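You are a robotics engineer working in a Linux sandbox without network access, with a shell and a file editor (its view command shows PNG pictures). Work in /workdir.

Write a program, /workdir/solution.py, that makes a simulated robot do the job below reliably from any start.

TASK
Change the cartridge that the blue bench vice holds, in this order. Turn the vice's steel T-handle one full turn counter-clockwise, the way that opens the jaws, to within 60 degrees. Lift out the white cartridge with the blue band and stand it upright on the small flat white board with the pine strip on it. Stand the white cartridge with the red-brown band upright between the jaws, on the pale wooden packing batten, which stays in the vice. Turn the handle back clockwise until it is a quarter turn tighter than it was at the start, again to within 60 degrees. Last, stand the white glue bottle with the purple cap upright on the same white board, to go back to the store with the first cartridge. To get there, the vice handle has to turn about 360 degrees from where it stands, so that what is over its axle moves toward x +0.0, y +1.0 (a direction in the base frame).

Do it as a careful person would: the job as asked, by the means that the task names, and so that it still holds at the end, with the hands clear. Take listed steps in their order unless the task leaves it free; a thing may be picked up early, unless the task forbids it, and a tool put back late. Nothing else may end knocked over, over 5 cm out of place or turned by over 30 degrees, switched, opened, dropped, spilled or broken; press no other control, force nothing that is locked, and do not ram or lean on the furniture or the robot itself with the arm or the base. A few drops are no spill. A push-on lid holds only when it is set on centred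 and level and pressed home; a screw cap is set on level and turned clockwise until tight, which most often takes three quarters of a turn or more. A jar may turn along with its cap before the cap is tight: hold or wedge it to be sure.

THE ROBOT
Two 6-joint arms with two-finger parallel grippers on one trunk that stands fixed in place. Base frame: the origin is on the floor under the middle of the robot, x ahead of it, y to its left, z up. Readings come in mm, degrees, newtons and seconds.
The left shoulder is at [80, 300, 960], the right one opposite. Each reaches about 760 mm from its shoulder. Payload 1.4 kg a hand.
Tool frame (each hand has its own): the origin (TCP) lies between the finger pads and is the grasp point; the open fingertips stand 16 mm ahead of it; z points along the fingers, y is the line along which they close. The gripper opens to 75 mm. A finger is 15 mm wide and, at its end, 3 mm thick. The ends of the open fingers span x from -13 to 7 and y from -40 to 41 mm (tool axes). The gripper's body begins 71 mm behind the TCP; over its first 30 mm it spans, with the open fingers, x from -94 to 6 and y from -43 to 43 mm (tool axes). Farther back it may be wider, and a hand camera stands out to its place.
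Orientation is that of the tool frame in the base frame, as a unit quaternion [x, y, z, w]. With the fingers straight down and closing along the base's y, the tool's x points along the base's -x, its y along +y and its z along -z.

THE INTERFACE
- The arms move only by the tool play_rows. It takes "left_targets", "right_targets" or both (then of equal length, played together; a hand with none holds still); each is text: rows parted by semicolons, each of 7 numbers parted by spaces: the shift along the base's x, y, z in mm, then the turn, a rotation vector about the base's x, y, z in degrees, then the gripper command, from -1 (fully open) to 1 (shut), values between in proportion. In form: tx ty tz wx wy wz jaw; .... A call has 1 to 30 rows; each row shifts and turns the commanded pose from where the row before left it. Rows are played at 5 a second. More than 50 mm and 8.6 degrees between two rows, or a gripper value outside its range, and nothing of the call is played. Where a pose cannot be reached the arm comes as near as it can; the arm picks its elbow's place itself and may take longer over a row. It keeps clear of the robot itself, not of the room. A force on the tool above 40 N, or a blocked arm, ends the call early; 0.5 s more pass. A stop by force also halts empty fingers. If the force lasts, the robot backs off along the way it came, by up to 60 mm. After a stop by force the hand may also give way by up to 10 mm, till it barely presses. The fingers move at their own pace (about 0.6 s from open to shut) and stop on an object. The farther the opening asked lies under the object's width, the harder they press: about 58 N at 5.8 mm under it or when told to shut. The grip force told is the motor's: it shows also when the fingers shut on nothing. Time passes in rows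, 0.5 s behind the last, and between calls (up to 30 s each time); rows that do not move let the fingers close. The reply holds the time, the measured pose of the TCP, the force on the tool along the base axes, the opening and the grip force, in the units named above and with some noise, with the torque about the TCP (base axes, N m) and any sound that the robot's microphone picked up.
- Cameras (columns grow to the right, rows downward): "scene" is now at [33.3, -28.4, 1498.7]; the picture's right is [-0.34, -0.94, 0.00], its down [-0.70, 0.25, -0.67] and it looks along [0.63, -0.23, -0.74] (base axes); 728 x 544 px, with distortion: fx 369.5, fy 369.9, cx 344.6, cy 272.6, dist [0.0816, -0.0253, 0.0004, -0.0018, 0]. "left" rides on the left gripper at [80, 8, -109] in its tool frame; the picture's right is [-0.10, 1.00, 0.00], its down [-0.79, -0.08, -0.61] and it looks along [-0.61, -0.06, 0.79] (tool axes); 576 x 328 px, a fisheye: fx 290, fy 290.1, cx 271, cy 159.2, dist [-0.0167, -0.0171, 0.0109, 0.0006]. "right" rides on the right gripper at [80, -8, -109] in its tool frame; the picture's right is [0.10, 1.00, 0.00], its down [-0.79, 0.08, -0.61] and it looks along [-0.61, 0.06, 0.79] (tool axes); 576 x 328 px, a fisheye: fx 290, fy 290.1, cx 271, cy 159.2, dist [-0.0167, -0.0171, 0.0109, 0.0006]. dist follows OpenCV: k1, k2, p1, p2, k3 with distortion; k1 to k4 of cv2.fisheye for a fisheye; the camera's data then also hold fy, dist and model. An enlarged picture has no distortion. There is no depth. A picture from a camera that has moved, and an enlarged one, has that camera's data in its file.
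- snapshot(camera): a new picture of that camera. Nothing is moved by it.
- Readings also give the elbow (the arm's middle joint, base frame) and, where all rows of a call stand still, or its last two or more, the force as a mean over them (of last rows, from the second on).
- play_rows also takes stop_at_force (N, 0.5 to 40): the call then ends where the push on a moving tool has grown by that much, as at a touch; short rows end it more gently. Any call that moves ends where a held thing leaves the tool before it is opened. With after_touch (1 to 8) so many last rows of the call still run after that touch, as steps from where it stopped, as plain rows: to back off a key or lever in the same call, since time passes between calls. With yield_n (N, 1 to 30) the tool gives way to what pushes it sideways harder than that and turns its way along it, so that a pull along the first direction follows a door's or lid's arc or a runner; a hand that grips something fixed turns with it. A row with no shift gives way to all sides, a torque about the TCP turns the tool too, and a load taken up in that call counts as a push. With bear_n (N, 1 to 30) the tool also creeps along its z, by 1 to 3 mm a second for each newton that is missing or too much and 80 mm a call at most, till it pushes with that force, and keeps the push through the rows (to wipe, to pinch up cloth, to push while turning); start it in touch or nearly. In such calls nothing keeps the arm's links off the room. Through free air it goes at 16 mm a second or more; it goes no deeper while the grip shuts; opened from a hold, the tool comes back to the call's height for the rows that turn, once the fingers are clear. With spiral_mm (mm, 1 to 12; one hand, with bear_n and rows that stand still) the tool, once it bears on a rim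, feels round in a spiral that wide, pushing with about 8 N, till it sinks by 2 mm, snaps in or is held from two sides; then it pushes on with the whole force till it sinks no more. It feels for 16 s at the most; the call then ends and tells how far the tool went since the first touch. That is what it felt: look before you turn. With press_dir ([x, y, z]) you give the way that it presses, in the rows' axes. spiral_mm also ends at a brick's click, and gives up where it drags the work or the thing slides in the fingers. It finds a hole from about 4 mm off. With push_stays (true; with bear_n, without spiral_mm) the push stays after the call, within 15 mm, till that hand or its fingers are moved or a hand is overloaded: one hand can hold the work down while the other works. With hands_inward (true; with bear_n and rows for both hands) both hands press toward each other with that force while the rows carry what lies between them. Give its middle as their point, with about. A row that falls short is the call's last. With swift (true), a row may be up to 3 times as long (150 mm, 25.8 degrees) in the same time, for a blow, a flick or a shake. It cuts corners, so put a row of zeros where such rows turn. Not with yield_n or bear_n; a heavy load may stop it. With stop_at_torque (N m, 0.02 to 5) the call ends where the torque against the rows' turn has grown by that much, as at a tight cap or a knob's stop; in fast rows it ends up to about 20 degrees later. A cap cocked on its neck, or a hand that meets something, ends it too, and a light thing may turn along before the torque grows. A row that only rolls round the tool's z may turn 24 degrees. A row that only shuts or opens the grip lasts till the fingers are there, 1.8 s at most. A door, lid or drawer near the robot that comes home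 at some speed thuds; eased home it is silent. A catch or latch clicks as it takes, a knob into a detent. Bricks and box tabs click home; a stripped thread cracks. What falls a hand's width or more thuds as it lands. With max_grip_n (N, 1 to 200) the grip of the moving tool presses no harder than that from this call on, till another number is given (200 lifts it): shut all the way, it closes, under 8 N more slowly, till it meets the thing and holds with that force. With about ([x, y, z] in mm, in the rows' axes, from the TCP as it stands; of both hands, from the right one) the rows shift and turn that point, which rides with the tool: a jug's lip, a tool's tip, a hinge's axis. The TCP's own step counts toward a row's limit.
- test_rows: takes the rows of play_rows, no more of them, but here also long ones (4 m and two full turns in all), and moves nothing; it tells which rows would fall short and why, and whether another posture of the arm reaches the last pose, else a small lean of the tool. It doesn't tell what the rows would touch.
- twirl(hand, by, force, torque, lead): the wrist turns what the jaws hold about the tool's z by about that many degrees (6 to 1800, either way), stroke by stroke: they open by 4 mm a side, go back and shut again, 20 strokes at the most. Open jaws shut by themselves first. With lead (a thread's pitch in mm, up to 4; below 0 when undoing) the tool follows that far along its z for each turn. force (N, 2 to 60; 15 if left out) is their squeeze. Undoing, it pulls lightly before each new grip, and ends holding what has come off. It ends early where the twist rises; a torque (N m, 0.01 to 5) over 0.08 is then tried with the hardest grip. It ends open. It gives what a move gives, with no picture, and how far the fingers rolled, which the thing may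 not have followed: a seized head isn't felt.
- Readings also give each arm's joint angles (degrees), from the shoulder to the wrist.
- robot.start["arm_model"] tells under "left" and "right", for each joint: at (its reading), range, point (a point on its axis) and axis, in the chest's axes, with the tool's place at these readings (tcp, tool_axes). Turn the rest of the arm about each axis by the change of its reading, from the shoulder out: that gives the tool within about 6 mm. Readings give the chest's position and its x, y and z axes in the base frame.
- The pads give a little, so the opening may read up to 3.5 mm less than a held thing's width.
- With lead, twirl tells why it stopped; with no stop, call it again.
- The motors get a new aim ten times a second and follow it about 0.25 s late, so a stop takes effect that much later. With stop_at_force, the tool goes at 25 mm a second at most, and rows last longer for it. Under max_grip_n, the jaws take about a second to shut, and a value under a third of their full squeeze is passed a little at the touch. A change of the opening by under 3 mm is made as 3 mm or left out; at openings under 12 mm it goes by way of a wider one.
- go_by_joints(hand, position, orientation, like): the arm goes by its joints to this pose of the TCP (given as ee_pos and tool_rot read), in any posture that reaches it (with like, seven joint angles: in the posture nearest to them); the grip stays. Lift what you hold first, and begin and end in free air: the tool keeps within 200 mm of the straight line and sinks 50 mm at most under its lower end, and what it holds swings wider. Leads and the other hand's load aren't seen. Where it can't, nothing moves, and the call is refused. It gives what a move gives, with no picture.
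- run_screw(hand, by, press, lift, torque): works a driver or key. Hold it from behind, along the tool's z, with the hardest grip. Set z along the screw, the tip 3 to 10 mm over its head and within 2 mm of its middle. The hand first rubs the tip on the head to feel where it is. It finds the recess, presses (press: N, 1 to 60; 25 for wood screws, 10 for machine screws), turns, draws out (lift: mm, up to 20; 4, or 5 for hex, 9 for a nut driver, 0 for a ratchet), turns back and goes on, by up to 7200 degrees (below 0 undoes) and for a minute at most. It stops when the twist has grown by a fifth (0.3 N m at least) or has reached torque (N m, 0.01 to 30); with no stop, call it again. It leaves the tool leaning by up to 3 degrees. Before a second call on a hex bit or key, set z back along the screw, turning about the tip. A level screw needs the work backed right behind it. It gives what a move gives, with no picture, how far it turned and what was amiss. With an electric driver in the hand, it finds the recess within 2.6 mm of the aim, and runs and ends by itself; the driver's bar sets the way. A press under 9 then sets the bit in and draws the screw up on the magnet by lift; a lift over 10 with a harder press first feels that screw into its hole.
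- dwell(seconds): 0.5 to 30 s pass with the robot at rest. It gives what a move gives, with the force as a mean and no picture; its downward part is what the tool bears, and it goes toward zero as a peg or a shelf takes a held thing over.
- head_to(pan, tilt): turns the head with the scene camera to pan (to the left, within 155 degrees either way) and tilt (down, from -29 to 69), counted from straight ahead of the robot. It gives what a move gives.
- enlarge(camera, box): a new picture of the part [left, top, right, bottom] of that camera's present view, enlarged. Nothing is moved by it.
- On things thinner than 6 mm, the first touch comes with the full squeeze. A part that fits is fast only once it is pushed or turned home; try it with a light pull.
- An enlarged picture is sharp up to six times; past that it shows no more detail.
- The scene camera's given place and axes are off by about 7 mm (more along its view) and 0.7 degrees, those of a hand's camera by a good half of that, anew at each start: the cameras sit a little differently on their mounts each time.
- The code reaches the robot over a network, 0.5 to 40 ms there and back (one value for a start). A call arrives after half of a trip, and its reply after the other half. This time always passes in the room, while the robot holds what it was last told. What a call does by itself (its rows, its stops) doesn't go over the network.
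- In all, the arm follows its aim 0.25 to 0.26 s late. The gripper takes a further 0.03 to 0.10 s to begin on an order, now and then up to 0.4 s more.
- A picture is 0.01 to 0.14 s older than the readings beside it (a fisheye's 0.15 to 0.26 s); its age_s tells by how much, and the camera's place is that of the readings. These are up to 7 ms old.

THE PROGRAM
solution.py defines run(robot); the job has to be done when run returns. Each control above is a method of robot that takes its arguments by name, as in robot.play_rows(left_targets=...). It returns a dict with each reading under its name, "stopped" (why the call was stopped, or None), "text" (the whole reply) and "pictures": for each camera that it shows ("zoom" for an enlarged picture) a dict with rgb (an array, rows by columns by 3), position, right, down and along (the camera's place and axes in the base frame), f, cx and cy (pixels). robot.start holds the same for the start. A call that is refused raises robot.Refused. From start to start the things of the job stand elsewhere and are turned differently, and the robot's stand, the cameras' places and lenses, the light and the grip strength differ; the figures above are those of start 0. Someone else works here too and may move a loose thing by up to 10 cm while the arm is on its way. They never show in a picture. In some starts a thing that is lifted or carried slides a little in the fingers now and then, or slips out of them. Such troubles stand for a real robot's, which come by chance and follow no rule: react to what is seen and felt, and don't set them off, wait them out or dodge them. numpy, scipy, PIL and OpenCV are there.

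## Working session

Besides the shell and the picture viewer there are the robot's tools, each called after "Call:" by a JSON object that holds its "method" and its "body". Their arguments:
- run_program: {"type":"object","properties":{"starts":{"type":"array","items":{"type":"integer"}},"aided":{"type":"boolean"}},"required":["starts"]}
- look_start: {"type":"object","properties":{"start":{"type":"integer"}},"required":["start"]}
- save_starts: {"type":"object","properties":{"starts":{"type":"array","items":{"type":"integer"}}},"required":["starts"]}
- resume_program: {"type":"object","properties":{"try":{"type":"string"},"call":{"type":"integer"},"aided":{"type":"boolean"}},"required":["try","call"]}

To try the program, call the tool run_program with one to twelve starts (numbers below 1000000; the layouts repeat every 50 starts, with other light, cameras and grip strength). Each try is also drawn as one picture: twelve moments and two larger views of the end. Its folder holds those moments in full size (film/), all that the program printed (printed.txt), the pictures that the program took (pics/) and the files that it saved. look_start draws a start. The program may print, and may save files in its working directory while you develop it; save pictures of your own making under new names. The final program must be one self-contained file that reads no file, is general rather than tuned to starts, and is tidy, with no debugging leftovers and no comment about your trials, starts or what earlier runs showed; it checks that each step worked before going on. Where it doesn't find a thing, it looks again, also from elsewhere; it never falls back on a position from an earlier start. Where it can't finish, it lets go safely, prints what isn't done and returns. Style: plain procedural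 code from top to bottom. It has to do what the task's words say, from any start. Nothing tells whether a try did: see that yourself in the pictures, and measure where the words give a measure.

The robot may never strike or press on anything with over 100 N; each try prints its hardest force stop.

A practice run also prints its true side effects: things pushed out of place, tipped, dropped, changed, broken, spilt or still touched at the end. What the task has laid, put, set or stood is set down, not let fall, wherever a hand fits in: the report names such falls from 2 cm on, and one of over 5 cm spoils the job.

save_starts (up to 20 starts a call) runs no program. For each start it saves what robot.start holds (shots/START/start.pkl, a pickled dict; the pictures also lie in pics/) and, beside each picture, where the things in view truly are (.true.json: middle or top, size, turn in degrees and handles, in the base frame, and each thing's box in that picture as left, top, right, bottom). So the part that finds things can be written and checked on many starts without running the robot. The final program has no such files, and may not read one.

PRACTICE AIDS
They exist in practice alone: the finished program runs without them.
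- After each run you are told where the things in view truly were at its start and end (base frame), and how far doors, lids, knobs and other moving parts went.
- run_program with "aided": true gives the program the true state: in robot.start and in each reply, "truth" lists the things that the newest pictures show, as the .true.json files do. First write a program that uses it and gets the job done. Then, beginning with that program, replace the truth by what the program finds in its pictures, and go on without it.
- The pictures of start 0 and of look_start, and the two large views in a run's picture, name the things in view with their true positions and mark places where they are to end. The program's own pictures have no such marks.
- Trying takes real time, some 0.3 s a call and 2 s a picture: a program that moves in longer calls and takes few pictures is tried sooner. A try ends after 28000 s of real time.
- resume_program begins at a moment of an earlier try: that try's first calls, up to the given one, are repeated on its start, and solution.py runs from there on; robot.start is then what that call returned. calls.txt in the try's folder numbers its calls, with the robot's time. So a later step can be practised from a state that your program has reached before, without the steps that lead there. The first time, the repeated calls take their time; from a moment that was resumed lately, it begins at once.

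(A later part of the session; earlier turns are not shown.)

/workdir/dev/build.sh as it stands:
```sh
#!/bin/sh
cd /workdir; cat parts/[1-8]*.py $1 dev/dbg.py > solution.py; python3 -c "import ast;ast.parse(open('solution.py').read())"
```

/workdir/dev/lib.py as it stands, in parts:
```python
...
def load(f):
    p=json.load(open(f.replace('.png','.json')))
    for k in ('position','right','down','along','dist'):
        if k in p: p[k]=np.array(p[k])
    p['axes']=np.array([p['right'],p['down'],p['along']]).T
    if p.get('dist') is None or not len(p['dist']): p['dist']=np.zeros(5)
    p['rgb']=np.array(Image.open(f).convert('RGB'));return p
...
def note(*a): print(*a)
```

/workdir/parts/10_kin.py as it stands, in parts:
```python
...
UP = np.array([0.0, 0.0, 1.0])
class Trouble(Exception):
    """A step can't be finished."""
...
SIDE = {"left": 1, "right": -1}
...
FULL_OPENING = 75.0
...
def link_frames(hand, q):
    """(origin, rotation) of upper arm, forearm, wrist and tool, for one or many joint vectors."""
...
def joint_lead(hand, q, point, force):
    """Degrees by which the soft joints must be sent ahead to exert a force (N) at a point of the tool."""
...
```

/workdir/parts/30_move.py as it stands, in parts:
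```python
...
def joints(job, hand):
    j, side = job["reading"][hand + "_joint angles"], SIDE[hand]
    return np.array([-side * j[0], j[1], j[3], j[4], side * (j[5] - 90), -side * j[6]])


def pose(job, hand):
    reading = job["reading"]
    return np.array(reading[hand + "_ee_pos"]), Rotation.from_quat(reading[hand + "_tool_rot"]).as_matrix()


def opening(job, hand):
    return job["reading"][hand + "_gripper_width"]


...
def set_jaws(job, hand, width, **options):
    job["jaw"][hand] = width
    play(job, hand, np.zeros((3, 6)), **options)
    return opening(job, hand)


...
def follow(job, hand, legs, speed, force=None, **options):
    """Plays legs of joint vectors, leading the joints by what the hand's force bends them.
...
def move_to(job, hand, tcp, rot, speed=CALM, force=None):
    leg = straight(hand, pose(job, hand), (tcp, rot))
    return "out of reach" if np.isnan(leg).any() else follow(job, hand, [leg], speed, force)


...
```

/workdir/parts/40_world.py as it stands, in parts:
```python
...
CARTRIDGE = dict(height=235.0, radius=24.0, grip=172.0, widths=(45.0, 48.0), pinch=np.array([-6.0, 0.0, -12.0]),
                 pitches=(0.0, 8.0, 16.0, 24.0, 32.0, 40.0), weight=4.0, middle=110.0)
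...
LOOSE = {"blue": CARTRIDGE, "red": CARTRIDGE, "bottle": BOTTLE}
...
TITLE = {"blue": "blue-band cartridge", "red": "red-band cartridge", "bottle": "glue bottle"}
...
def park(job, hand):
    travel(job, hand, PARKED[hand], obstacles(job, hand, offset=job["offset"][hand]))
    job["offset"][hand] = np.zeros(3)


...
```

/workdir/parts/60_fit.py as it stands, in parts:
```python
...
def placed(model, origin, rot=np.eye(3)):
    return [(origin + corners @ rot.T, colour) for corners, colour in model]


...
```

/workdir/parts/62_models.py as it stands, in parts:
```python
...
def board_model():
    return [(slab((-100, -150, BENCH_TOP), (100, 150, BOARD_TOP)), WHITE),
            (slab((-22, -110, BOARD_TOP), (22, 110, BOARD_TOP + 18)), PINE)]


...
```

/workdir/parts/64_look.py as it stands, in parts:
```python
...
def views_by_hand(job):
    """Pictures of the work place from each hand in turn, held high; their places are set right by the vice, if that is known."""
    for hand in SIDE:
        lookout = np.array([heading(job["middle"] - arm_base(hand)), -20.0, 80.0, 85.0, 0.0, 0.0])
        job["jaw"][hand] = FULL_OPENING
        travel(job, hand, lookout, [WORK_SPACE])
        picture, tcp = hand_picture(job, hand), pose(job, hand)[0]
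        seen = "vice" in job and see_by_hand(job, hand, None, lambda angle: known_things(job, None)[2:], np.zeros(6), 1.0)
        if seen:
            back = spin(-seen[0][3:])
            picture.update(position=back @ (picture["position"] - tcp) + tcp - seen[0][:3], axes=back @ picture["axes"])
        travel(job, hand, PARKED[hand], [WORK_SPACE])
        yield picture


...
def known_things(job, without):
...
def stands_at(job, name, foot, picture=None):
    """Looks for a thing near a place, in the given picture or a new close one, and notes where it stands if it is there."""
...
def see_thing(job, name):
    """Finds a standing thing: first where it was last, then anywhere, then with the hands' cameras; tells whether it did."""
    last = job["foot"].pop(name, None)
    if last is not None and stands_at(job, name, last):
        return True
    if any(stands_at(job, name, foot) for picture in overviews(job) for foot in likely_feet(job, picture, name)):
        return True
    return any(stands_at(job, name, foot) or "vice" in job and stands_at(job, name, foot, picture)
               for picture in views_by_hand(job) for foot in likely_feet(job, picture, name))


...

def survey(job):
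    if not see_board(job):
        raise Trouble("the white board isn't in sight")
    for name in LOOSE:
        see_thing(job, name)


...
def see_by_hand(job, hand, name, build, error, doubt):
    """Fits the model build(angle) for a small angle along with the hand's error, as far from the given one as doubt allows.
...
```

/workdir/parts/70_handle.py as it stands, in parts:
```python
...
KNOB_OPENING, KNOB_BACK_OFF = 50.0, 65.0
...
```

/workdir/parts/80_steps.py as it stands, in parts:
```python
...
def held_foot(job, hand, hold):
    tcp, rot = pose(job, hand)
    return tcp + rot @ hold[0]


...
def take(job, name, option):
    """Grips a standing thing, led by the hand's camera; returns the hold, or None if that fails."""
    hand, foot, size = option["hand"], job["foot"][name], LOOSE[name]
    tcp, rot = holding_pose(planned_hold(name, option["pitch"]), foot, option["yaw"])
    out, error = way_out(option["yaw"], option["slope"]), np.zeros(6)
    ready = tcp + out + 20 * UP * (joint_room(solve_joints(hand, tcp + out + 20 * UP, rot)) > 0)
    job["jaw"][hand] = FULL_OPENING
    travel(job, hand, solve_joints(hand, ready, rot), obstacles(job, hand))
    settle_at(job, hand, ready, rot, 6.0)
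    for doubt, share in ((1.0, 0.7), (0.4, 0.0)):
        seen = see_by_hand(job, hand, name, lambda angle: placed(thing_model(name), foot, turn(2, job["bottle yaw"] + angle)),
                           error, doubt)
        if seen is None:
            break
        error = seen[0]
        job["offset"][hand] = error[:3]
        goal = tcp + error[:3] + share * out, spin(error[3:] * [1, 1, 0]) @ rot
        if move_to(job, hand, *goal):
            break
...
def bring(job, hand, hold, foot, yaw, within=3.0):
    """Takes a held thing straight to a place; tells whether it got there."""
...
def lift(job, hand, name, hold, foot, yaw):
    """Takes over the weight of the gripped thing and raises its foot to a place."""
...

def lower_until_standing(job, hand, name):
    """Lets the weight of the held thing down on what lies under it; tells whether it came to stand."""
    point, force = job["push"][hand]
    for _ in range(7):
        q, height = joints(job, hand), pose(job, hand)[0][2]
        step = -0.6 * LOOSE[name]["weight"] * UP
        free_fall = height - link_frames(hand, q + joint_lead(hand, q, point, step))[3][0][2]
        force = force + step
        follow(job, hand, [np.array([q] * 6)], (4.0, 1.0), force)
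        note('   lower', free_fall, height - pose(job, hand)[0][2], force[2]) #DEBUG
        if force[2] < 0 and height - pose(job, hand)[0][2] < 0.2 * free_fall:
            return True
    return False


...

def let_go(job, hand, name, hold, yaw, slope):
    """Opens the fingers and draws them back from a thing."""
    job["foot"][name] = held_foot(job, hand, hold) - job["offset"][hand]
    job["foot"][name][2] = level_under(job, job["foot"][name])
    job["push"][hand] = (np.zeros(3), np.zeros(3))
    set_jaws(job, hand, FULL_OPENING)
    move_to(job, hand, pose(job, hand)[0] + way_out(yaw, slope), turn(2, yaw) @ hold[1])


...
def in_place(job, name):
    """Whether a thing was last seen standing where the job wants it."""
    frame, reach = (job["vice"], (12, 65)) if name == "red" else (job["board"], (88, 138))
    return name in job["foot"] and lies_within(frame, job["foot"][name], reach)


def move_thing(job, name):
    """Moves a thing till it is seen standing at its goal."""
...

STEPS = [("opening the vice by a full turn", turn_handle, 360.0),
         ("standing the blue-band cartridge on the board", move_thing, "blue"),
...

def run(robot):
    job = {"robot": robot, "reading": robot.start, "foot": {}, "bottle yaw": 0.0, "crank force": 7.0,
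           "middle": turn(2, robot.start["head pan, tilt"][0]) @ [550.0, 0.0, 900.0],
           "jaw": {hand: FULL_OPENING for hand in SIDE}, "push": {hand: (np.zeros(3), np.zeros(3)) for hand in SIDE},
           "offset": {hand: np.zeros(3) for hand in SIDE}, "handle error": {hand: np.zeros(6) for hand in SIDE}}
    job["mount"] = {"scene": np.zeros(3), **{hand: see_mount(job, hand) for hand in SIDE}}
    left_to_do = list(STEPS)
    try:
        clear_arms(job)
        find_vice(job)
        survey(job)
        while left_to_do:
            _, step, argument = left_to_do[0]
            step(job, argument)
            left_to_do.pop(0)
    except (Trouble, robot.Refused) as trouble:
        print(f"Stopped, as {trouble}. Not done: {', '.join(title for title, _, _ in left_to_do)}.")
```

```bash
cd /workdir; python3 - <<'E'
def sub(path,a,b):
    s=open(path).read(); assert s.count(a)==1,(path,a,s.count(a)); open(path,'w').write(s.replace(a,b))
L='parts/64_look.py';S='parts/80_steps.py'
sub(L,'''their places are set right by the vice, if that is known."""''','''their places are set right by the board, if that is known."""''')
sub(L,'''        seen = "vice" in job and see_by_hand(job, hand, None, lambda angle: known_things(job, None)[2:], np.zeros(6), 1.0)
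''','''        seen = "board" in job and see_by_hand(job, hand, "board", lambda _: placed(board_model(), *job["board"]), np.zeros(6), 1.0)
''')
sub(L,'''stands_at(job, name, foot) or "vice" in job and stands_at''','''stands_at(job, name, foot) or "board" in job and stands_at''')
sub(L,'''def survey(job):''','''def thing_has_moved(job, name):
    """Looks at a standing thing past the arm; tells whether it is seen at another place nearby."""
    before, yaw = job["foot"][name], job["bottle yaw"]
    moved = stands_at(job, name, before) and np.linalg.norm(job["foot"][name] - before) > 10
    if not moved:
        job["foot"][name], job["bottle yaw"] = before, yaw
    return moved


def survey(job):''')
sub(S,'''    for doubt, share in ((1.0, 0.7), (0.4, 0.0)):
''','''    if thing_has_moved(job, name):
        return None
    for doubt, share in ((1.0, 0.7), (0.4, 0.0)):
''')
s=open(S).read();i=s.index('def lower_until_standing(');j=s.index('def let_go(')
s=s[:i]+'''def lower_until_standing(job, hand, weight, most):
    """Lets the weight of the held thing down on what lies under it, at most so far down; tells whether it came to stand."""
    (point, force), lowest = job["push"][hand], pose(job, hand)[0][2] - most
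    for _ in range(7):
        q, height = joints(job, hand), pose(job, hand)[0][2]
        if height < lowest:
            break
        step = -0.6 * weight * UP
        free_fall = height - link_frames(hand, q + joint_lead(hand, q, point, step))[3][0][2]
        force = force + step
        follow(job, hand, [np.array([q] * 6)], (4.0, 1.0), force)
        note('   lower', free_fall, height - pose(job, hand)[0][2], force[2]) #DEBUG
        if force[2] < 0 and height - pose(job, hand)[0][2] < 0.2 * free_fall:
            return True
    return False


def set_down(job, hand, name, hold, feet, yaw, sight):
    """Takes a held thing from feet[-1] down to feet[0]; tells whether it stands there, or else backs out with it.

    The height at which it touches sets the hand's offset right, along the line of sight if the thing was seen."""
    offset, number = job["offset"][hand], len(feet) - 1
    while number > 0 and bring(job, hand, hold, feet[number] + offset, yaw):
        number -= 1
    for tolerance in (6.0, 9.0, 12.0) if number == 0 else ():
        bring(job, hand, hold, feet[0] + offset + 4 * UP, yaw)
        standing = lower_until_standing(job, hand, LOOSE[name]["weight"], 30.0)
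        miss = held_foot(job, hand, hold) - feet[0] - offset
        note('   stands off', miss) #DEBUG
        if standing and np.linalg.norm(miss) < tolerance:
            job["offset"][hand] = offset
            return True
        trusted = standing and (sight is not None or abs(offset[2] + miss[2] - job["offset"][hand][2]) < 13)
        offset = offset + trusted * miss[2] * (UP if sight is None or name == "red" else sight)
        lift(job, hand, name, hold, feet[1] + offset, yaw)
        if not trusted:
            break
    for foot in feet[number + 1:]:
        bring(job, hand, hold, foot + offset, yaw)
    return False


'''+s[j:]
open(S,'w').write(s)
sub(S,'''        lower_until_standing(job, hand, name)
    let_go''','''        lower_until_standing(job, hand, LOOSE[name]["weight"], 100.0)
    let_go''')
s=open(S).read();i=s.index('STEPS = [')
s=s[:i]+'''def check_places(job, names):
    """Looks at the things once more, and takes back to the board what doesn't stand on it any longer."""
    if not in_place(job, "red"):
        raise Trouble(f"the {TITLE['red']} isn't seen between the jaws")
    for name in names:
        if not in_place(job, name):
            move_thing(job, name)


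def withdraw(job, hand):
    """Lets a hand set down and let go of what it holds, and takes it out of the way where there is a clear way."""
    try:
        if job["jaw"][hand] == 0 and opening(job, hand) > 8:
            if opening(job, hand) > 30:
                lower_until_standing(job, hand, CARTRIDGE["weight"], 100.0)
            job["push"][hand] = (np.zeros(3), np.zeros(3))
            set_jaws(job, hand, FULL_OPENING)
            tcp, rot = pose(job, hand)
            move_to(job, hand, tcp - KNOB_BACK_OFF * rot[:, 2], rot)
        if "board" in job:
            park(job, hand)
    except (Trouble, job["robot"].Refused) as trouble:
        print(f"The {hand} arm stays where it is, as {trouble}.")


STEPS = [("opening the vice by a full turn", turn_handle, 360.0),
         ("standing the blue-band cartridge on the board", move_thing, "blue"),
         ("standing the red-band cartridge between the jaws", move_thing, "red"),
         ("closing the vice a quarter turn tighter than it was", turn_handle, -90.0),
         ("standing the glue bottle on the board", move_thing, "bottle"),
         ("making sure that all still stands in its place", check_places, ("blue", "bottle"))]
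'''+s[s.index('\n\ndef run(robot)'):]
s=s.rstrip('\n')+'''
        for hand in SIDE:
            withdraw(job, hand)
'''
open(S,'w').write(s)
E
sh dev/build.sh; python3 -c "import solution"; cat dev/t6.py; cat dev/t22.py | head -20
```

```text
from lib import *
import time
exec(open('dev/truthjob.py').read())
for s in eval(sys.argv[1]):
    T={}
    for c in ['scene','right','left']:
        for t in json.load(open(f'shots/{s}/pics/000_{c}.true.json'))['things']: T[t['name']]=t
    job={};fill_from_truth(job,T);t0=time.time();out=f'{s:2d}'
    for name in ('blue','red','bottle'):
        try: o=choose_option(job,name)
        except Trouble as e: out+=str(e);break
        h=o['hand'];feet=goal_feet(job,name,o['spot'])
        legs=carry_route(h,name,planned_hold(name,o['pitch']),np.r_[lift_feet(job['foot'][name])[-1],o['take'][0]],np.r_[feet[-1],o['put'][0]],obstacles(job,h,(name,)))
        out+=f" | {name} {o['merit']:3.0f} {h[0]} p{o['pitch']:2.0f} y{o['take'][0]:4.0f},{o['put'][0]:4.0f} s{o['spot']:4.0f} n{len(legs) if legs else None}"
        job['foot'][name]=feet[0]
    print(out,'%.1f'%(time.time()-t0),flush=True)
from lib import *
exec(open('dev/truthjob.py').read())
def truth(s):
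    T={}
    for c in ['scene','right','left']:
        for t in json.load(open(f'shots/{s}/pics/000_{c}.true.json'))['things']: T[t['name']]=t
    return T
if __name__=='__main__':
  job={};fill_from_truth(job,truth(14));job['vice']=(job['vice'][0]+[4,20,3],job['vice'][1]);hand='right'
  angles=np.arange(-200,50,10.);print('    ',angles.astype(int))
  for facing in (-90,90):
    for lean in range(-90,91,10):
        rot=aim(facing,90.+lean);R=stroke_room(job,hand,rot,angles)
        if np.diag(R).max()>0: print(facing,'%4d'%lean,' '.join('%4d'%x if x>-9 else '   .' for x in np.diag(R)))
  for a in (-150,-90,0,15):
    rot=aim(-90,90.);q=crank_joints(hand,job['vice'],np.array(a*1.),rot);t=unit(knob_at(job['vice'],a+1.)-knob_at(job['vice'],a-1.))
    l=joint_lead(hand,q,KNOB_PINCH,12*t);print(a,q,l,link_frames(hand,q+l)[3][0]-link_frames(hand,q)[3][0])
```

Call:
{"method": "run_program", "body": {"starts": [7,2,3,4,5,6]}}

```text
start 7: the program ran to its end; ended at 399 s after 271 calls; force stops 0; side effects: none; picture: runs/013_start7/film.png
truly, at the start (base frame, mm): vice handle middle [201.0, -560.0, 777.0], turned to 720.0 degrees (shut 0.0, open 4900.0); silicone cartridge middle [362.0, -540.0, 940.0], turned 0.0 degrees; cleated board middle [546.0, -500.0, 868.0], turned 90.0 degrees; adhesive cartridge middle [459.0, -221.0, 977.0], turned 38.0 degrees; pale batten middle [361.0, -560.0, 808.0], turned 0.0 degrees; glue bottle middle [550.0, -286.0, 947.0], turned 107.0 degrees; vice jaw middle [322.0, -560.0, 813.0], slid to 6.0 (shut -2.0, open 55.0); pine cleat middle [546.0, -500.0, 886.0], turned 90.0 degrees; worktop end piece middle [596.0, -750.0, 914.0], turned 0.0 degrees
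truly, at the end (base frame, mm): vice handle middle [202.0, -560.0, 777.0], turned to 808.9 degrees (shut 0.0, open 4900.0); silicone cartridge middle [484.0, -555.0, 994.0], turned 7.0 degrees; cleated board middle [546.0, -500.0, 868.0], turned 90.0 degrees; adhesive cartridge middle [362.0, -556.0, 940.0], turned 0.0 degrees; pale batten middle [362.0, -560.0, 808.0], turned 0.0 degrees; glue bottle middle [476.0, -397.0, 965.0], turned 154.0 degrees
truly, parts that move: vice handle turns from 0 (shut) to 4900 (open) degrees: 720 at the start, 347.2 to 808.9 on the way, 808.9 at the end; vice jaw slides from -2 (shut) to 55 (open) mm: 6 at the start, 1.9 to 7 on the way, 7 at the end; right cleat screw slides from -1 (shut) to 27 (open) mm: 26 at the start, 26 to 26 on the way, 26 at the end; left cleat screw slides from -1 (shut) to 27 (open) mm: 26 at the start, 26 to 26 on the way, 26 at the end; back right carcass screw slides from -1 (shut) to 23 (open) mm: 0 at the start, 0 to 0 on the way, 0 at the end; front right carcass screw slides from -1 (shut) to 23 (open) mm: 0 at the start, 0 to 0 on the way, 0 at the end

start 2: the program ran to its end; ended at 550 s after 341 calls; force stops 0; side effects: none; picture: runs/013_start2/film.png
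truly, at the start (base frame, mm): vice handle middle [574.0, -218.0, 777.0], turned to 720.0 degrees (shut 0.0, open 4900.0); silicone cartridge middle [672.0, -91.0, 940.0], turned 45.0 degrees; cleated board middle [720.0, 157.0, 868.0], turned 135.0 degrees; adhesive cartridge middle [395.0, 293.0, 977.0], turned 66.0 degrees; pale batten middle [687.0, -105.0, 808.0], turned 45.0 degrees; glue bottle middle [539.0, 284.0, 947.0], turned -101.0 degrees; vice jaw middle [659.0, -133.0, 813.0], slid to 6.0 (shut -2.0, open 55.0); pine cleat middle [720.0, 157.0, 886.0], turned 135.0 degrees
truly, at the end (base frame, mm): vice handle middle [574.0, -218.0, 777.0], turned to 802.5 degrees (shut 0.0, open 4900.0); silicone cartridge middle [678.0, 116.0, 994.0], turned 82.0 degrees; cleated board middle [720.0, 157.0, 868.0], turned 135.0 degrees; adhesive cartridge middle [676.0, -93.0, 940.0], turned 15.0 degrees; pale batten middle [687.0, -105.0, 808.0], turned 45.0 degrees; glue bottle middle [594.0, 185.0, 964.0], turned 149.0 degrees
truly, parts that move: vice handle turns from 0 (shut) to 4900 (open) degrees: 720 at the start, 362.6 to 802.5 on the way, 802.5 at the end; vice jaw slides from -2 (shut) to 55 (open) mm: 6 at the start, 2 to 6.9 on the way, 6.9 at the end; left cleat screw slides from -1 (shut) to 27 (open) mm: 26 at the start, 26 to 26 on the way, 26 at the end; back right carcass screw slides from -1 (shut) to 23 (open) mm: 0 at the start, 0 to 0 on the way, 0 at the end; front right carcass screw slides from -1 (shut) to 23 (open) mm: 0 at the start, 0 to 0 on the way, 0 at the end

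start 3: the program ran to its end; ended at 449 s after 279 calls; force stops 0; side effects: none; picture: runs/013_start3/film.png
truly, at the start (base frame, mm): vice handle middle [538.0, -183.0, 777.0], turned to 720.0 degrees (shut 0.0, open 4900.0); silicone cartridge middle [637.0, -55.0, 940.0], turned 45.0 degrees; cleated board middle [716.0, 161.0, 868.0], turned 135.0 degrees; adhesive cartridge middle [405.0, 303.0, 977.0], turned 91.0 degrees; pale batten middle [652.0, -70.0, 808.0], turned 45.0 degrees; glue bottle middle [539.0, 293.0, 947.0], turned -157.0 degrees; vice jaw middle [623.0, -98.0, 813.0], slid to 6.0 (shut -2.0, open 55.0); front right carcass screw middle [756.0, 444.0, 1023.0], slid to 0.0 (shut -1.0, open 23.0); pine cleat middle [716.0, 161.0, 886.0], turned 135.0 degrees
truly, at the end (base frame, mm): vice handle middle [539.0, -182.0, 777.0], turned to 803.4 degrees (shut 0.0, open 4900.0); silicone cartridge middle [671.0, 118.0, 994.0], turned 68.0 degrees; cleated board middle [716.0, 161.0, 868.0], turned 135.0 degrees; adhesive cartridge middle [646.0, -64.0, 940.0], turned 45.0 degrees; pale batten middle [652.0, -70.0, 808.0], turned 45.0 degrees; glue bottle middle [587.0, 187.0, 964.0], turned 149.0 degrees
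truly, parts that move: vice handle turns from 0 (shut) to 4900 (open) degrees: 720 at the start, 355.9 to 803.4 on the way, 803.4 at the end; vice jaw slides from -2 (shut) to 55 (open) mm: 6 at the start, 2 to 6.9 on the way, 6.9 at the end; front right carcass screw slides from -1 (shut) to 23 (open) mm: 0 at the start, 0 to 0 on the way, 0 at the end; left cleat screw slides from -1 (shut) to 27 (open) mm: 26 at the start, 26 to 26 on the way, 26 at the end; right cleat screw slides from -1 (shut) to 27 (open) mm: 26 at the start, 26 to 26 on the way, 26 at the end; back right carcass screw slides from -1 (shut) to 23 (open) mm: 0 at the start, 0 to 0 on the way, 0 at the end

start 4: the program ran to its end; ended at 458 s after 287 calls; force stops 0; side effects: none; picture: runs/013_start4/film.png
truly, at the start (base frame, mm): vice handle middle [503.0, -148.0, 777.0], turned to 720.0 degrees (shut 0.0, open 4900.0); silicone cartridge middle [602.0, -20.0, 940.0], turned 45.0 degrees; cleated board middle [682.0, 195.0, 868.0], turned 135.0 degrees; adhesive cartridge middle [460.0, 214.0, 977.0], turned -19.0 degrees; pale batten middle [616.0, -35.0, 808.0], turned 45.0 degrees; glue bottle middle [502.0, 298.0, 947.0], turned -105.0 degrees; vice jaw middle [588.0, -62.0, 813.0], slid to 6.0 (shut -2.0, open 55.0); pine cleat middle [682.0, 195.0, 886.0], turned 135.0 degrees
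truly, at the end (base frame, mm): vice handle middle [504.0, -147.0, 777.0], turned to 803.1 degrees (shut 0.0, open 4900.0); silicone cartridge middle [637.0, 157.0, 994.0], turned 107.0 degrees; cleated board middle [682.0, 195.0, 868.0], turned 135.0 degrees; adhesive cartridge middle [605.0, -23.0, 940.0], turned -45.0 degrees; pale batten middle [617.0, -34.0, 808.0], turned 45.0 degrees; glue bottle middle [545.0, 223.0, 964.0], turned 167.0 degrees
truly, parts that move: vice handle turns from 0 (shut) to 4900 (open) degrees: 720 at the start, 359.6 to 803.1 on the way, 803.1 at the end; vice jaw slides from -2 (shut) to 55 (open) mm: 6 at the start, 2 to 6.9 on the way, 6.9 at the end; front right carcass screw slides from -1 (shut) to 23 (open) mm: 0 at the start, 0 to 0 on the way, 0 at the end; left cleat screw slides from -1 (shut) to 27 (open) mm: 26 at the start, 26 to 26 on the way, 26 at the end; right cleat screw slides from -1 (shut) to 27 (open) mm: 26 at the start, 26 to 26 on the way, 26 at the end; back right carcass screw slides from -1 (shut) to 23 (open) mm: 0 at the start, 0 to 0 on the way, 0 at the end

start 5: the program ran to its end; ended at 425 s after 278 calls; force stops 1, the hardest at 40 N; side effects: none; picture: runs/013_start5/film.png
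truly, at the start (base frame, mm): vice handle middle [301.0, -460.0, 777.0], turned to 720.0 degrees (shut 0.0, open 4900.0); silicone cartridge middle [462.0, -440.0, 940.0], turned 0.0 degrees; cleated board middle [670.0, -322.0, 868.0], turned 90.0 degrees; adhesive cartridge middle [558.0, 7.0, 977.0], turned -33.0 degrees; pale batten middle [461.0, -460.0, 808.0], turned 0.0 degrees; glue bottle middle [654.0, -93.0, 947.0], turned 60.0 degrees; vice jaw middle [422.0, -460.0, 813.0], slid to 6.0 (shut -2.0, open 55.0); pine cleat middle [670.0, -322.0, 886.0], turned 90.0 degrees; worktop end piece middle [720.0, -572.0, 914.0], turned 0.0 degrees
truly, at the end (base frame, mm): vice handle middle [302.0, -460.0, 777.0], turned to 804.8 degrees (shut 0.0, open 4900.0); silicone cartridge middle [605.0, -431.0, 994.0], turned 5.0 degrees; cleated board middle [670.0, -322.0, 868.0], turned 90.0 degrees; adhesive cartridge middle [462.0, -454.0, 940.0], turned -90.0 degrees; pale batten middle [462.0, -460.0, 808.0], turned 0.0 degrees; glue bottle middle [596.0, -266.0, 964.0], turned 14.0 degrees
truly, parts that move: vice handle turns from 0 (shut) to 4900 (open) degrees: 720 at the start, 353.7 to 804.8 on the way, 804.8 at the end; vice jaw slides from -2 (shut) to 55 (open) mm: 6 at the start, 1.9 to 6.9 on the way, 6.9 at the end; left cleat screw slides from -1 (shut) to 27 (open) mm: 26 at the start, 26 to 26 on the way, 26 at the end; front right carcass screw slides from -1 (shut) to 23 (open) mm: 0 at the start, 0 to 0 on the way, 0 at the end; right cleat screw slides from -1 (shut) to 27 (open) mm: 26 at the start, 26 to 26 on the way, 26 at the end; back right carcass screw slides from -1 (shut) to 23 (open) mm: 0 at the start, 0 to 0 on the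 way, 0 at the end

start 6: the program ran to its end; ended at 443 s after 280 calls; force stops 0; side effects: none; picture: runs/013_start6/film.png
truly, at the start (base frame, mm): vice handle middle [351.0, -210.0, 777.0], turned to 720.0 degrees (shut 0.0, open 4900.0); silicone cartridge middle [512.0, -190.0, 940.0], turned 0.0 degrees; cleated board middle [720.0, -31.0, 868.0], turned 90.0 degrees; adhesive cartridge middle [602.0, 250.0, 977.0], turned 64.0 degrees; pale batten middle [511.0, -210.0, 808.0], turned 0.0 degrees; glue bottle middle [576.0, 125.0, 947.0], turned 85.0 degrees; vice jaw middle [472.0, -210.0, 813.0], slid to 6.0 (shut -2.0, open 55.0); worktop end piece middle [770.0, -281.0, 914.0], turned 0.0 degrees; pine cleat middle [720.0, -31.0, 886.0], turned 90.0 degrees
truly, at the end (base frame, mm): vice handle middle [352.0, -210.0, 777.0], turned to 807.3 degrees (shut 0.0, open 4900.0); silicone cartridge middle [660.0, -84.0, 994.0], turned -9.0 degrees; cleated board middle [720.0, -31.0, 868.0], turned 90.0 degrees; adhesive cartridge middle [512.0, -198.0, 940.0], turned 30.0 degrees; pale batten middle [512.0, -210.0, 808.0], turned 0.0 degrees; glue bottle middle [650.0, 70.0, 964.0], turned 142.0 degrees
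truly, parts that move: vice handle turns from 0 (shut) to 4900 (open) degrees: 720 at the start, 363 to 807.3 on the way, 807.3 at the end; vice jaw slides from -2 (shut) to 55 (open) mm: 6 at the start, 2 to 7 on the way, 7 at the end; left cleat screw slides from -1 (shut) to 27 (open) mm: 26 at the start, 26 to 26 on the way, 26 at the end; right cleat screw slides from -1 (shut) to 27 (open) mm: 26 at the start, 26 to 26 on the way, 26 at the end; back right carcass screw slides from -1 (shut) to 23 (open) mm: 0 at the start, 0 to 0 on the way, 0 at the end; front right carcass screw slides from -1 (shut) to 23 (open) mm: 0 at the start, 0 to 0 on the way, 0 at the end
```

```bash
cd /workdir; cat > dev/sum.sh <<'E'
for d in "$@"; do echo "== $d $(cat $d/printed.txt)"; cut -c1-170 $d/notes.txt | grep -E "again|gripped|held|slide|stands off|SOUND|STOP|False$|^[0-9]+ (blue|red|bottle)" | grep -v "hand .* vice" | sed "s/np.float64//g; s/'//g; s/\(\.[0-9]\)[0-9]\{4,\}/\1/g; s/  */ /g"; done
E
sh dev/sum.sh runs/013_start*
```

```text
== runs/013_start2 
85 blue {merit: (17.1), hand: left, pitch: 0.0, yaw: (-32.1), slope: 0, spot: 0.0}
95 gripped 45.80 [-32.7 63.6 49.8 -22.7 0.5 1.5] -32.11 78.98
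96 STOP stopped in row 14 (left hand): the held thing left the tool; the commanded pose is now the measured one
110 blue {merit: (18.6), hand: left, pitch: 0.0, yaw: (-32.3), slope: 0, spot: 0.0}
120 gripped 45.00 [-33. 63. 51.2 -24.5 0.6 1.6] -32.35 78.74
125 slide blue [-2.7 0.1 -1. -0. 0.4] 0.62
127 held left blue [-5.4 -2.6 0.2] [-2.8 2.4 -3.8 -0.6 1.5] 0.57
138 stands off [ 0.2 -0.3 0.7]
158 red {merit: (46.2), hand: right, pitch: 8.0, yaw: (59.9), slope: 8, spot: 1}
168 gripped 45.20 [ 61.6 45.1 66.9 -17.6 -1.5 0.9] 59.99 79.14
170 STOP stopped in row 3 (right hand): the arm was blocked; the commanded pose is now the measured one
173 STOP stopped in row 8 (right hand): the arm was blocked; the commanded pose is now the measured one
178 slide red [-5.3 -0.7 -2.5 -0.4 -1.1] 0.48
180 held right red [-18.3 -0.6 20.6] [-21.6 -0.2 22.7 -0.7 -0.1] 0.58
194 stands off [-3.4 1.8 -6.9]
202 stands off [-0.2 0.3 -0.1]
275 bottle {merit: (37.6), hand: left, pitch: 34.0, yaw: (58.6), slope: 34, spot: 105.0}
278 stands bottle [548.2 288.6 860. ] [0. 0. 0.] 0.00 False
287 again 42.90 42.90
287 gripped 42.90 [-15.1 34.8 79.1 46.5 54.2 -61.4] 58.66 78.39
290 STOP stopped in row 4 (left hand): the held thing left the tool; the commanded pose is now the measured one
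301 bottle {merit: (41.4), hand: left, pitch: 34.0, yaw: (50.6), slope: 34, spot: 105.0}
304 stands bottle [558.3 284. 860. ] [-0.3 -1.5 53.3] 0.64 False
310 gripped 39.30 [-14.3 31.8 84.3 34.6 49.5 -49.3] 50.66 57.89
317 held left bottle [-4.9 0. 5. ] [ -5.8 -10.6 10.5 -0.6 -1.3] 0.60
325 stands off [-5.3 0.6 -9.1]
330 stands off [-1.4 0.7 -0.8]
== runs/013_start3 
84 blue {merit: (46.2), hand: left, pitch: 8.0, yaw: (-31.7), slope: 8, spot: 0.0}
96 gripped 45.90 [-31.5 48.6 71.7 -23.1 -0.4 -0.7] -31.71 25.12
101 slide blue [-3.9 0.3 0.6 0.7 -0.7] 0.48
103 held left blue [1.6 1.5 1.2] [-1.4 3.3 2.5 0.3 -1. ] 0.60
113 stands off [-2.2 1.8 -1.8]
133 red {merit: (46.3), hand: left, pitch: 8.0, yaw: (23.1), slope: 8, spot: 1}
142 gripped 45.20 [-13.5 -23.1 150.7 -28. 35.9 -5.8] 23.11 25.35
146 slide red [-1.8 1.3 2. -1.3 2.2] 0.46
148 held left red [-0.4 2.5 0.1] [ 6.4 -2.1 -1.2 -0.2 0.3] 0.64
159 stands off [ 0.8 -0.5 3.2]
243 bottle {merit: (43.7), hand: left, pitch: 34.0, yaw: (21.5), slope: 34, spot: 105.0}
246 stands bottle [543.7 292. 860. ] [-11.9 6.3 97.8] 0.69 False
254 gripped 39.30 [ -7.1 16.7 111.2 0.2 23.7 -16.7] 21.55 25.14
260 held left bottle [4.7 4.8 3.3] [ 2.7 -4.4 6.4 -0.6 -0.6] 0.61
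268 stands off [-3.2 1. -3.5]
== runs/013_start4 
88 blue {merit: (44.4), hand: left, pitch: 8.0, yaw: (-31.6), slope: 8, spot: 0.0}
93 stands blue [602.5 -34.8 823. ] [ 0.7 0.1 10.5] 0.31 False
101 gripped 45.90 [-30.6 35.5 92.9 -32.3 -0.8 0.9] -31.68 72.91
106 slide blue [-0.8 0.1 1. 0.5 0.1] 0.51
108 held left blue [-6.3 14.6 13. ] [-6.3 14.6 13. 0. 0. ] 0.00
114 stands off [-1.2 1. -4.5]
134 red {merit: (48.2), hand: right, pitch: 16.0, yaw: (58.4), slope: 16, spot: 1}
148 gripped 45.90 [50.9 39.4 70.4 -6.4 7.6 -0.2] 58.45 73.04
153 slide red [-1.4 -0.2 -2.2 0.3 0.9] 0.45
155 held right red [-12.8 15. 14.6] [-6.5 17.3 14.4 -1.2 -0. ] 0.66
168 stands off [-2.2 -1.1 -3.9]
240 bottle {merit: (39.2), hand: left, pitch: 34.0, yaw: (58.2), slope: 34, spot: 105.0}
245 stands bottle [511.1 285.9 860. ] [-4.3 -1.7 97. ] 0.63 False
252 gripped 41.40 [-13. 22.7 96.7 36.7 48.9 -60.7] 58.21 74.09
259 held left bottle [-5.9 17.1 2.1] [ 2.1 10.8 14.8 -1.4 -0.4] 0.28
269 stands off [7.1 0.5 8.2]
276 stands off [-1.2 1.2 2.3]
== runs/013_start5 
84 blue {merit: (49.2), hand: right, pitch: 16.0, yaw: (-18.3), slope: 16, spot: -105.0}
87 stands blue [ 449.6 -429.2 823. ] [ -0.2 0.2 -13.6] 0.49 False
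93 gripped 45.30 [-18.8 0.2 137.4 -30.7 0.4 -0.1] -18.35 55.76
98 slide blue [-3.4 -0.4 1.8 0.1 1.7] 0.41
100 held right blue [ 25. -10.9 -14.6] [ 29.8 -9.7 -11.8 0.8 0.2] 0.44
107 stands off [-2. 0.3 -2.4]
126 red {merit: (50.2), hand: right, pitch: 24.0, yaw: (32.3), slope: 24, spot: 1}
130 stands red [542.6 5.1 860. ] [ 0.1 -0.1 -20.1] 0.34 False
138 gripped 45.50 [30.7 29.7 82.4 3.5 1.5 -0.6] 32.31 55.75
144 slide red [ 3.4 0.2 1. -0.6 2.3] 0.51
146 held right red [ 24.6 -0. -13.4] [ 24.7 -13.3 -11.5 -2.1 -3.2] 0.53
158 stands off [-1.3 0.4 -0.6]
209 STOP stopped in row 4 (right hand): the force on the tool passed its limit at 40 N (the readings are from after the stop); the commanded pose is now the measured one
240 bottle {merit: (38.6), hand: right, pitch: 34.0, yaw: (34.7), slope: 34, spot: 55.0}
252 gripped 40.30 [ 15.8 51.2 57.2 20.2 15.5 -10.4] 34.71 53.85
259 held right bottle [22.9 2.5 -8.2] [24.9 -4. -6.8 0.7 1.2] 0.47
266 stands off [-4.2 -1.4 -2.8]
== runs/013_start6 
82 blue {merit: (48.7), hand: right, pitch: 16.0, yaw: (28.7), slope: 16, spot: -55.0}
92 gripped 45.10 [ 7.4 7. 126.8 -26. 20.6 -5.2] 28.77 85.97
96 slide blue [-2.2 0.2 -1.5 0.3 1.7] 0.49
98 held right blue [ 5.8 -0.4 -3.3] [ 6.1 -2. -3.8 0.7 0.9] 0.57
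105 stands off [-1.7 0.2 1.4]
125 red {merit: (48.3), hand: left, pitch: 16.0, yaw: (-12.4), slope: 16, spot: 1}
135 gripped 45.50 [ -2.4 19.5 101.7 -13.6 -10.3 0.7] -12.41 86.53
140 slide red [-2.2 0.4 -1.4 -0.1 0. ] 0.55
142 held left red [ 8.4 -4.2 -2.8] [ 8.6 -5.1 -4.1 0.1 0.1] 0.74
157 stands off [ 1. -3.8 5.5]
165 stands off [-2.7 -0.6 1.3]
235 bottle {merit: (36.0), hand: left, pitch: 34.0, yaw: (-70.9), slope: 34, spot: 105.0}
246 again 42.60 42.10
246 gripped 42.10 [ -8.8 44.6 63. 41.7 -46.6 47.1] -70.92 84.86
252 held left bottle [ -0.2 -10.4 0.2] [ 3.9 -7.5 1.9 -1.5 0.9] 0.49
263 stands off [-6.6 3.1 -1.2]
268 stands off [-0.4 -0.1 -0.8]
== runs/013_start7 
82 blue {merit: (50.9), hand: right, pitch: 24.0, yaw: (-38.7), slope: 24, spot: -55.0}
85 stands blue [ 358.5 -539.2 823. ] [-1. 1.1 19.6] 0.38 False
92 gripped 45.20 [-37.6 -12.3 138.9 -12.8 -1.6 -0.6] -38.70 103.38
96 slide blue [-2.6 -0.3 -0. 0.7 1.9] 0.44
98 held right blue [ 5.6 -1.5 -2.6] [ 9.5 0.1 -0.8 2.7 -0.5] 0.43
105 stands off [-1. 0.8 -0.6]
124 red {merit: (47.8), hand: right, pitch: 24.0, yaw: (11.2), slope: 24, spot: 1}
134 gripped 45.20 [ 11.7 -9. 126.3 -1.5 -0.9 -0.9] 11.24 103.63
138 slide red [-0.1 0.1 0.2 0.3 -0.2] 0.44
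140 held right red [ 7.4 1.1 -3.4] [11.2 -5.1 -7.9 0.3 0.1] 0.70
154 stands off [ 2.1 -2.5 5. ]
226 bottle {merit: (39.1), hand: right, pitch: 34.0, yaw: (-58.3), slope: 34, spot: 105.0}
231 stands bottle [ 546.7 -286.2 860. ] [0. 0. 0.] 0.00 False
237 gripped 41.80 [ 14.5 35.9 77.1 45.2 -53.6 60.4] -58.37 107.06
244 held right bottle [ 5.8 -5.1 6.7] [-0.7 4.1 12.1 -3.3 0.4] 0.52
253 stands off [-11.6 3.8 -11.5]
260 stands off [-1.5 1. 0.9]
```

```bash
cd /workdir; cat > dev/calls.py <<'E'
import pickle,sys,numpy as np
np.set_printoptions(precision=1,suppress=True,linewidth=220)
run,hand,a,b=sys.argv[1],sys.argv[2],int(sys.argv[3]),int(sys.argv[4])
L=pickle.load(open(run+'/log.pkl','rb'))
for i in range(a-1,b):
    c,k,r,_,st=L[i]
    if c!='play_rows': print(i+1,c);continue
    rows=np.array([[float(x) for x in t.split()] for t in list(k.values())[0].split(';')])
    print(i+1,'%.1f'%r['time_s'],'n%d'%len(rows),rows[:,:6].sum(0),'|',np.array(r[hand+'_ee_pos']),'F',np.array(r[hand+'_ft_force']),'q',np.array(r[hand+'_joint angles'])[[0,1,3,4,5,6]],'w',r[hand+'_gripper_width'],r[hand+'_grasp_force'],(r['stopped'] or '')[:60],[l for l in r['text'].split('\n') if 'heard' in l])
E
python3 dev/calls.py runs/013_start2 left 92 100; python3 dev/calls.py runs/013_start2 right 166 177;  python3 dev/calls.py runs/013_start2 left 284 293; python3 dev/calls.py runs/013_start5 right 203 213; grep -A14 "^19[0-9] stroke\|^20[0-9] stroke" runs/013_start5/notes.txt | cut -c1-150
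```

```text
92 149.5 n4 [ 17.3 -16.  -20.1   1.2   0.2  -0.1] | [638.  -66.5 986.7] F [-4.6  4.5  1. ] q [ 32.5  47.6  80.6 -37.5  90.4  -0.4] w 74.7 0.1  []
93 snapshot
94 151.3 n5 [ 49.8 -32.8   1.8   0.7  -0.6  -0. ] | [688.7 -99.3 988.8] F [-3.4  0.3 -1.1] q [ 32.6  63.5  50.  -23.   90.5  -1.1] w 74.7 0.0  []
95 152.6 n3 [0. 0. 0. 0. 0. 0.] | [688.5 -99.8 988.1] F [-7.1  5.5  0.5] q [ 32.7  63.6  49.8 -22.7  90.5  -1.5] w 45.8 54.2  []
96 156.0 n14 [ -1.7   1.3 131.6  -4.6  -7.3   0. ] | [ 690.   -99.7 1095.9] F [ 0.1 -0.7  0.1] q [ 32.6  61.2  36.7 -14.2  90.4  -1.7] w 0.0 37.5 stopped in row 14 (left hand): the held thing left the tool; []
97 157.3 n4 [  2.   -2.  -29.8   2.7   4.4   0. ] | [ 691.  -100.8 1073. ] F [-3.   1.5 -0.5] q [32.6 63.  34.1 -9.1 90.5 -1.5] w 0.0 37.4  []
98 158.4 n3 [ -0.7   0.2 -10.9   1.    1.6  -0. ] | [ 690.  -100.8 1065.7] F [-3.6  1.4  1.1] q [32.7 63.2 33.9 -7.6 90.5 -1.5] w 0.0 37.9  []
99 159.9 n3 [0. 0. 0. 0. 0. 0.] | [ 690.4 -101.1 1063.6] F [-5.8  3.5 -0.3] q [32.6 63.4 33.9 -7.5 90.4 -1.5] w 74.5 0.0  []
100 161.7 n6 [-72.   45.2   0.    0.5   0.7   0.1] | [ 620.5  -56.9 1042.7] F [ 5.6 -4.  -0.2] q [ 32.7  38.3  81.5 -27.3  90.5  -1.5] w 74.5 0.0  []
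166 268.0 n5 [27.7 49.4 -7.6 -0.1  0.2 -0.4] | [ 392.5  307.6 1050.9] F [-3.9 -7.3 -1.3] q [ 61.6  44.8  67.5 -18.7  91.6   0.8] w 75.0 0.2  []
167 269.1 n3 [-0.  -0.8 -4.7 -0.7  0.4  0. ] | [ 392.8  307.5 1047.5] F [-3.1 -5.8 -0.5] q [ 61.6  45.1  66.9 -17.5  91.5   0.8] w 75.0 0.1  []
168 270.4 n3 [0. 0. 0. 0. 0. 0.] | [ 392.7  307.6 1047.6] F [-1.3 -3.8  0.5] q [ 61.6  45.1  66.9 -17.6  91.5   0.9] w 45.2 54.3  []
169 273.2 n11 [ 0.2 -0.  90.4  7.4 -4.  -0. ] | [ 393.5  308.4 1070.8] F [-2.8 -5.2 -6.6] q [ 61.6  45.   61.2 -11.   91.6   0.8] w 45.2 53.9  []
170 274.9 n3 [-0.8 -1.3  9.5  0.4 -0.2  0.1] | [ 391.2  303.9 1048.6] F [-1.   0.1 -0.7] q [61.6 45.5 60.7 -6.  91.5  1. ] w 45.2 54.2 stopped in row 3 (right hand): the arm was blocked; the comm []
171 276.2 n4 [ 0.   0.5 29.1  3.6 -2.1  0.2] | [ 391.5  304.4 1049.9] F [-1.8 -2.9 -6.7] q [61.6 45.4 61.  -6.7 91.6  1. ] w 45.2 54.6  []
172 280.5 n19 [ 202.3 -321.    -1.6    0.8    1.5  -41.5] | [ 591.9  -13.3 1046.1] F [ 1.8  1.9 -4.6] q [ 31.6  25.8  93.  -18.4 102.7   2.6] w 44.5 50.8  []
173 283.1 n8 [-1.6 -2.8 43.9  2.5 -5.5 -0.1] | [ 587.2  -16.8 1043.6] F [ 0.3  1.4 -1.9] q [ 31.6  25.   92.9 -15.4 102.7   2.2] w 44.5 50.0 stopped in row 8 (right hand): the arm was blocked; the comm []
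174 284.4 n4 [ 2.2  0.5 37.9  2.8 -5.  -0.1] | [ 590.2  -16.1 1052. ] F [-1.9 -1.5 -5.5] q [ 31.5  24.9  92.9 -17.3 102.6   2. ] w 44.5 50.4  []
175 285.8 n4 [16.4  9.2 35.2  0.  -0.1  0. ] | [ 607.9   -5.8 1103.5] F [-6.4 -4.5 -7. ] q [ 31.4  27.2  79.9  -9.1 102.6   2. ] w 44.5 49.8  []
176 287.3 n5 [-14.3  -8.3 -15.8   1.7  -3.   -0.3] | [ 597.7  -11.4 1075.9] F [ 6.1  4.4 -2.1] q [ 31.6  25.2  90.9 -19.9 103.1   1.7] w 44.5 50.4  []
177 288.5 n3 [-3.9 -2.7  9.6  0.6 -1.   0.1] | [ 595.2  -13.7 1084.7] F [ 5.6  3.  -3.3] q [ 31.5  24.   91.6 -20.6 102.9   1.6] w 44.5 50.4  []
284 460.4 n3 [-1.7 -1.3 -4.1 -0.3  0.8 -0.2] | [541.3 286.3 936.5] F [-1.7 -0.2  0.7] q [ 15.1  34.7  79.   46.3 144.4  61.4] w 75.0 0.0  []
285 461.7 n3 [0. 0. 0. 0. 0. 0.] | [540.7 286.9 935.6] F [-1.3  0.   0.7] q [ 15.1  34.8  79.   46.5 144.4  61.3] w 42.9 53.6  []
286 463.0 n3 [0. 0. 0. 0. 0. 0.] | [540.7 286.7 935.3] F [ 0.3 -1.8  0.6] q [ 15.1  34.8  79.   46.4 144.4  61.4] w 54.9 0.0  []
287 464.3 n3 [0. 0. 0. 0. 0. 0.] | [540.3 286.4 934.5] F [ 1.2 -0.5  2.2] q [ 15.1  34.8  79.1  46.5 144.2  61.4] w 42.9 53.3  []
288 466.6 n8 [ 5.3  3.1 51.7  1.2 -3.1  0.7] | [540.2 287.5 959. ] F [ 0.  -0.2 -5.4] q [ 15.1  34.7  73.6  52.9 144.4  61. ] w 42.9 53.2  []
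289 467.7 n3 [ 0.3 -1.1  8.5 -0.4 -0.7  0.1] | [541.4 286.6 968.7] F [ 3.  -1.7 -2.5] q [ 15.1  34.4  71.9  54.4 144.4  61.6] w 42.9 52.7  []
290 469.4 n26 [  62.9 -103.2   39.     5.8   -3.   -93.9] | [553.3 278.5 994. ] F [-0.3  1.7  0.4] q [ 15.3  26.2  82.1  35.7 140.4  43.5] w 28.7 54.0 stopped in row 4 (left hand): the held thing left the tool;  []
291 470.9 n3 [0. 0. 0. 0. 0. 0.] | [553.3 278.5 994.1] F [ 0.3 -0.3  0.7] q [ 15.2  26.1  82.1  35.7 140.4  43.5] w 75.0 0.1  []
292 475.6 n21 [-58.9  40.2  46.3   1.1   2.7 -81.3] | [ 493.   316.5 1039.6] F [-3.1 -2.2 -3. ] q [-12.4   3.  102.4  26.8  54.7 -32.4] w 75.0 0.1  []
293 481.0 n24 [-568.6  400.7   -7.4   -5.9   21.5  141.7] | [ -71.7  716.2 1033. ] F [ 1.5 -4.4 -3. ] q [-107.7   11.3   85.6   44.8   89.4   -0.4] w 75.0 0.0  []
203 snapshot
204 310.4 n4 [ -0.9   1.  -24.9   0.6  -0.3   0.2] | [ 280.4 -366.2  812.7] F [-0.2  1.8  2.4] q [-26.   10.9 134.3  37.7  90.7  63.3] w 50.4 0.1  []
205 311.9 n5 [ -6.3   1.8 -47.5   0.5   0.7  -0.1] | [ 274.5 -364.   764.5] F [0.2 1.2 2. ] q [-26.1  19.6 138.6  25.4  90.7  63.2] w 50.4 0.0  []
206 313.4 n3 [0. 0. 0. 0. 0. 0.] | [ 274.1 -364.   764.4] F [-1.8  0.8  2.9] q [-26.2  19.6 138.6  25.4  90.8  63.1] w 18.5 59.1  []
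207 314.8 n4 [ 5.1 -1.8 22.8  0.  -1.1 -0.1] | [ 273.4 -363.3  777. ] F [ 0.2  0.4 -7.9] q [-26.2  16.8 138.2  28.5  90.6  63.1] w 18.5 58.5  []
208 316.5 n6 [  9.5 -26.5  31.4  -4.3  -1.9  -0.5] | [ 275.1 -374.1  809.8] F [ 1.3  3.2 -7.6] q [-28.2  11.5 134.5  37.2  90.8  61.5] w 18.5 58.9  []
209 317.8 n6 [  3.9 -39.6  25.3  -4.3  -0.7  -0.7] | [ 275.4 -379.1  821. ] F [0.8 0.5 0.7] q [-29.6  10.3 132.7  40.3  90.3  60.2] w 18.9 59.0 stopped in row 4 (right hand): the force on the tool passed  []
210 319.1 n3 [0. 0. 0. 0. 0. 0.] | [ 275.4 -379.1  821. ] F [ 0.7  0.2 -1.7] q [-29.6  10.3 132.7  40.4  90.3  60.2] w 49.9 0.1  []
211 320.9 n6 [ 3.6 -1.6 64.9  0.   0.   0. ] | [ 278.1 -380.7  882.8] F [-0.5  0.9 -1.8] q [-29.5   3.7 123.9  56.2  90.3  60.2] w 49.9 0.1  []
212 324.9 n17 [-354.1 -336.4  148.5  -37.4    2.4  -22.1] | [ -73.9 -716.1 1033.6] F [2.4 2.5 0.1] q [-107.9   11.2   85.7   44.5   89.8    0.2] w 49.9 0.1  []
213 head_to
200 stroke right 0 92.29 -87.71 92.29
203 hand right vice [10.5 -0.3 -0.6  1.1  3.6  0.4  2.8] 0.55 False
206   pinched 18.50 [-26.2  19.6 138.6  25.4  -0.8  63.1]
207    crank 83 86.30 f 10.40 r 82.50 u -0.70 -0.00
208    crank 62 62.00 f 10.10 r 81.10 u 0.90 -0.00
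209 STOP stopped in row 4 (right hand): the force on the tool passed its limit at 40 N (the readings are from after the stop); the commanded pose is n
209    crank 38 53.50 f 16.10 r 82.80 u 1.10 0.00
214 handle 53.51 [ 1.1  3.1  1.5 55.6] 0.59
214 stroke right 0 55.64 -89.36 55.64
216 hand right vice [ 9.8  1.9 -2.5  0.8  2.8  0.2 -0.3] 0.54 False
219   pinched 18.50 [-28.7   9.4 134.3  38.5  -0.6  61. ]
220    crank 43 46.20 f 9.30 r 80.60 u -0.40 0.00
221    crank 22 23.50 f 9.60 r 81.60 u 0.00 0.00
222    crank -1 -1.20 f 9.50 r 82.60 u 0.90 -0.00
223    crank -25 -23.60 f 9.90 r 81.90 u 1.30 0.00
```

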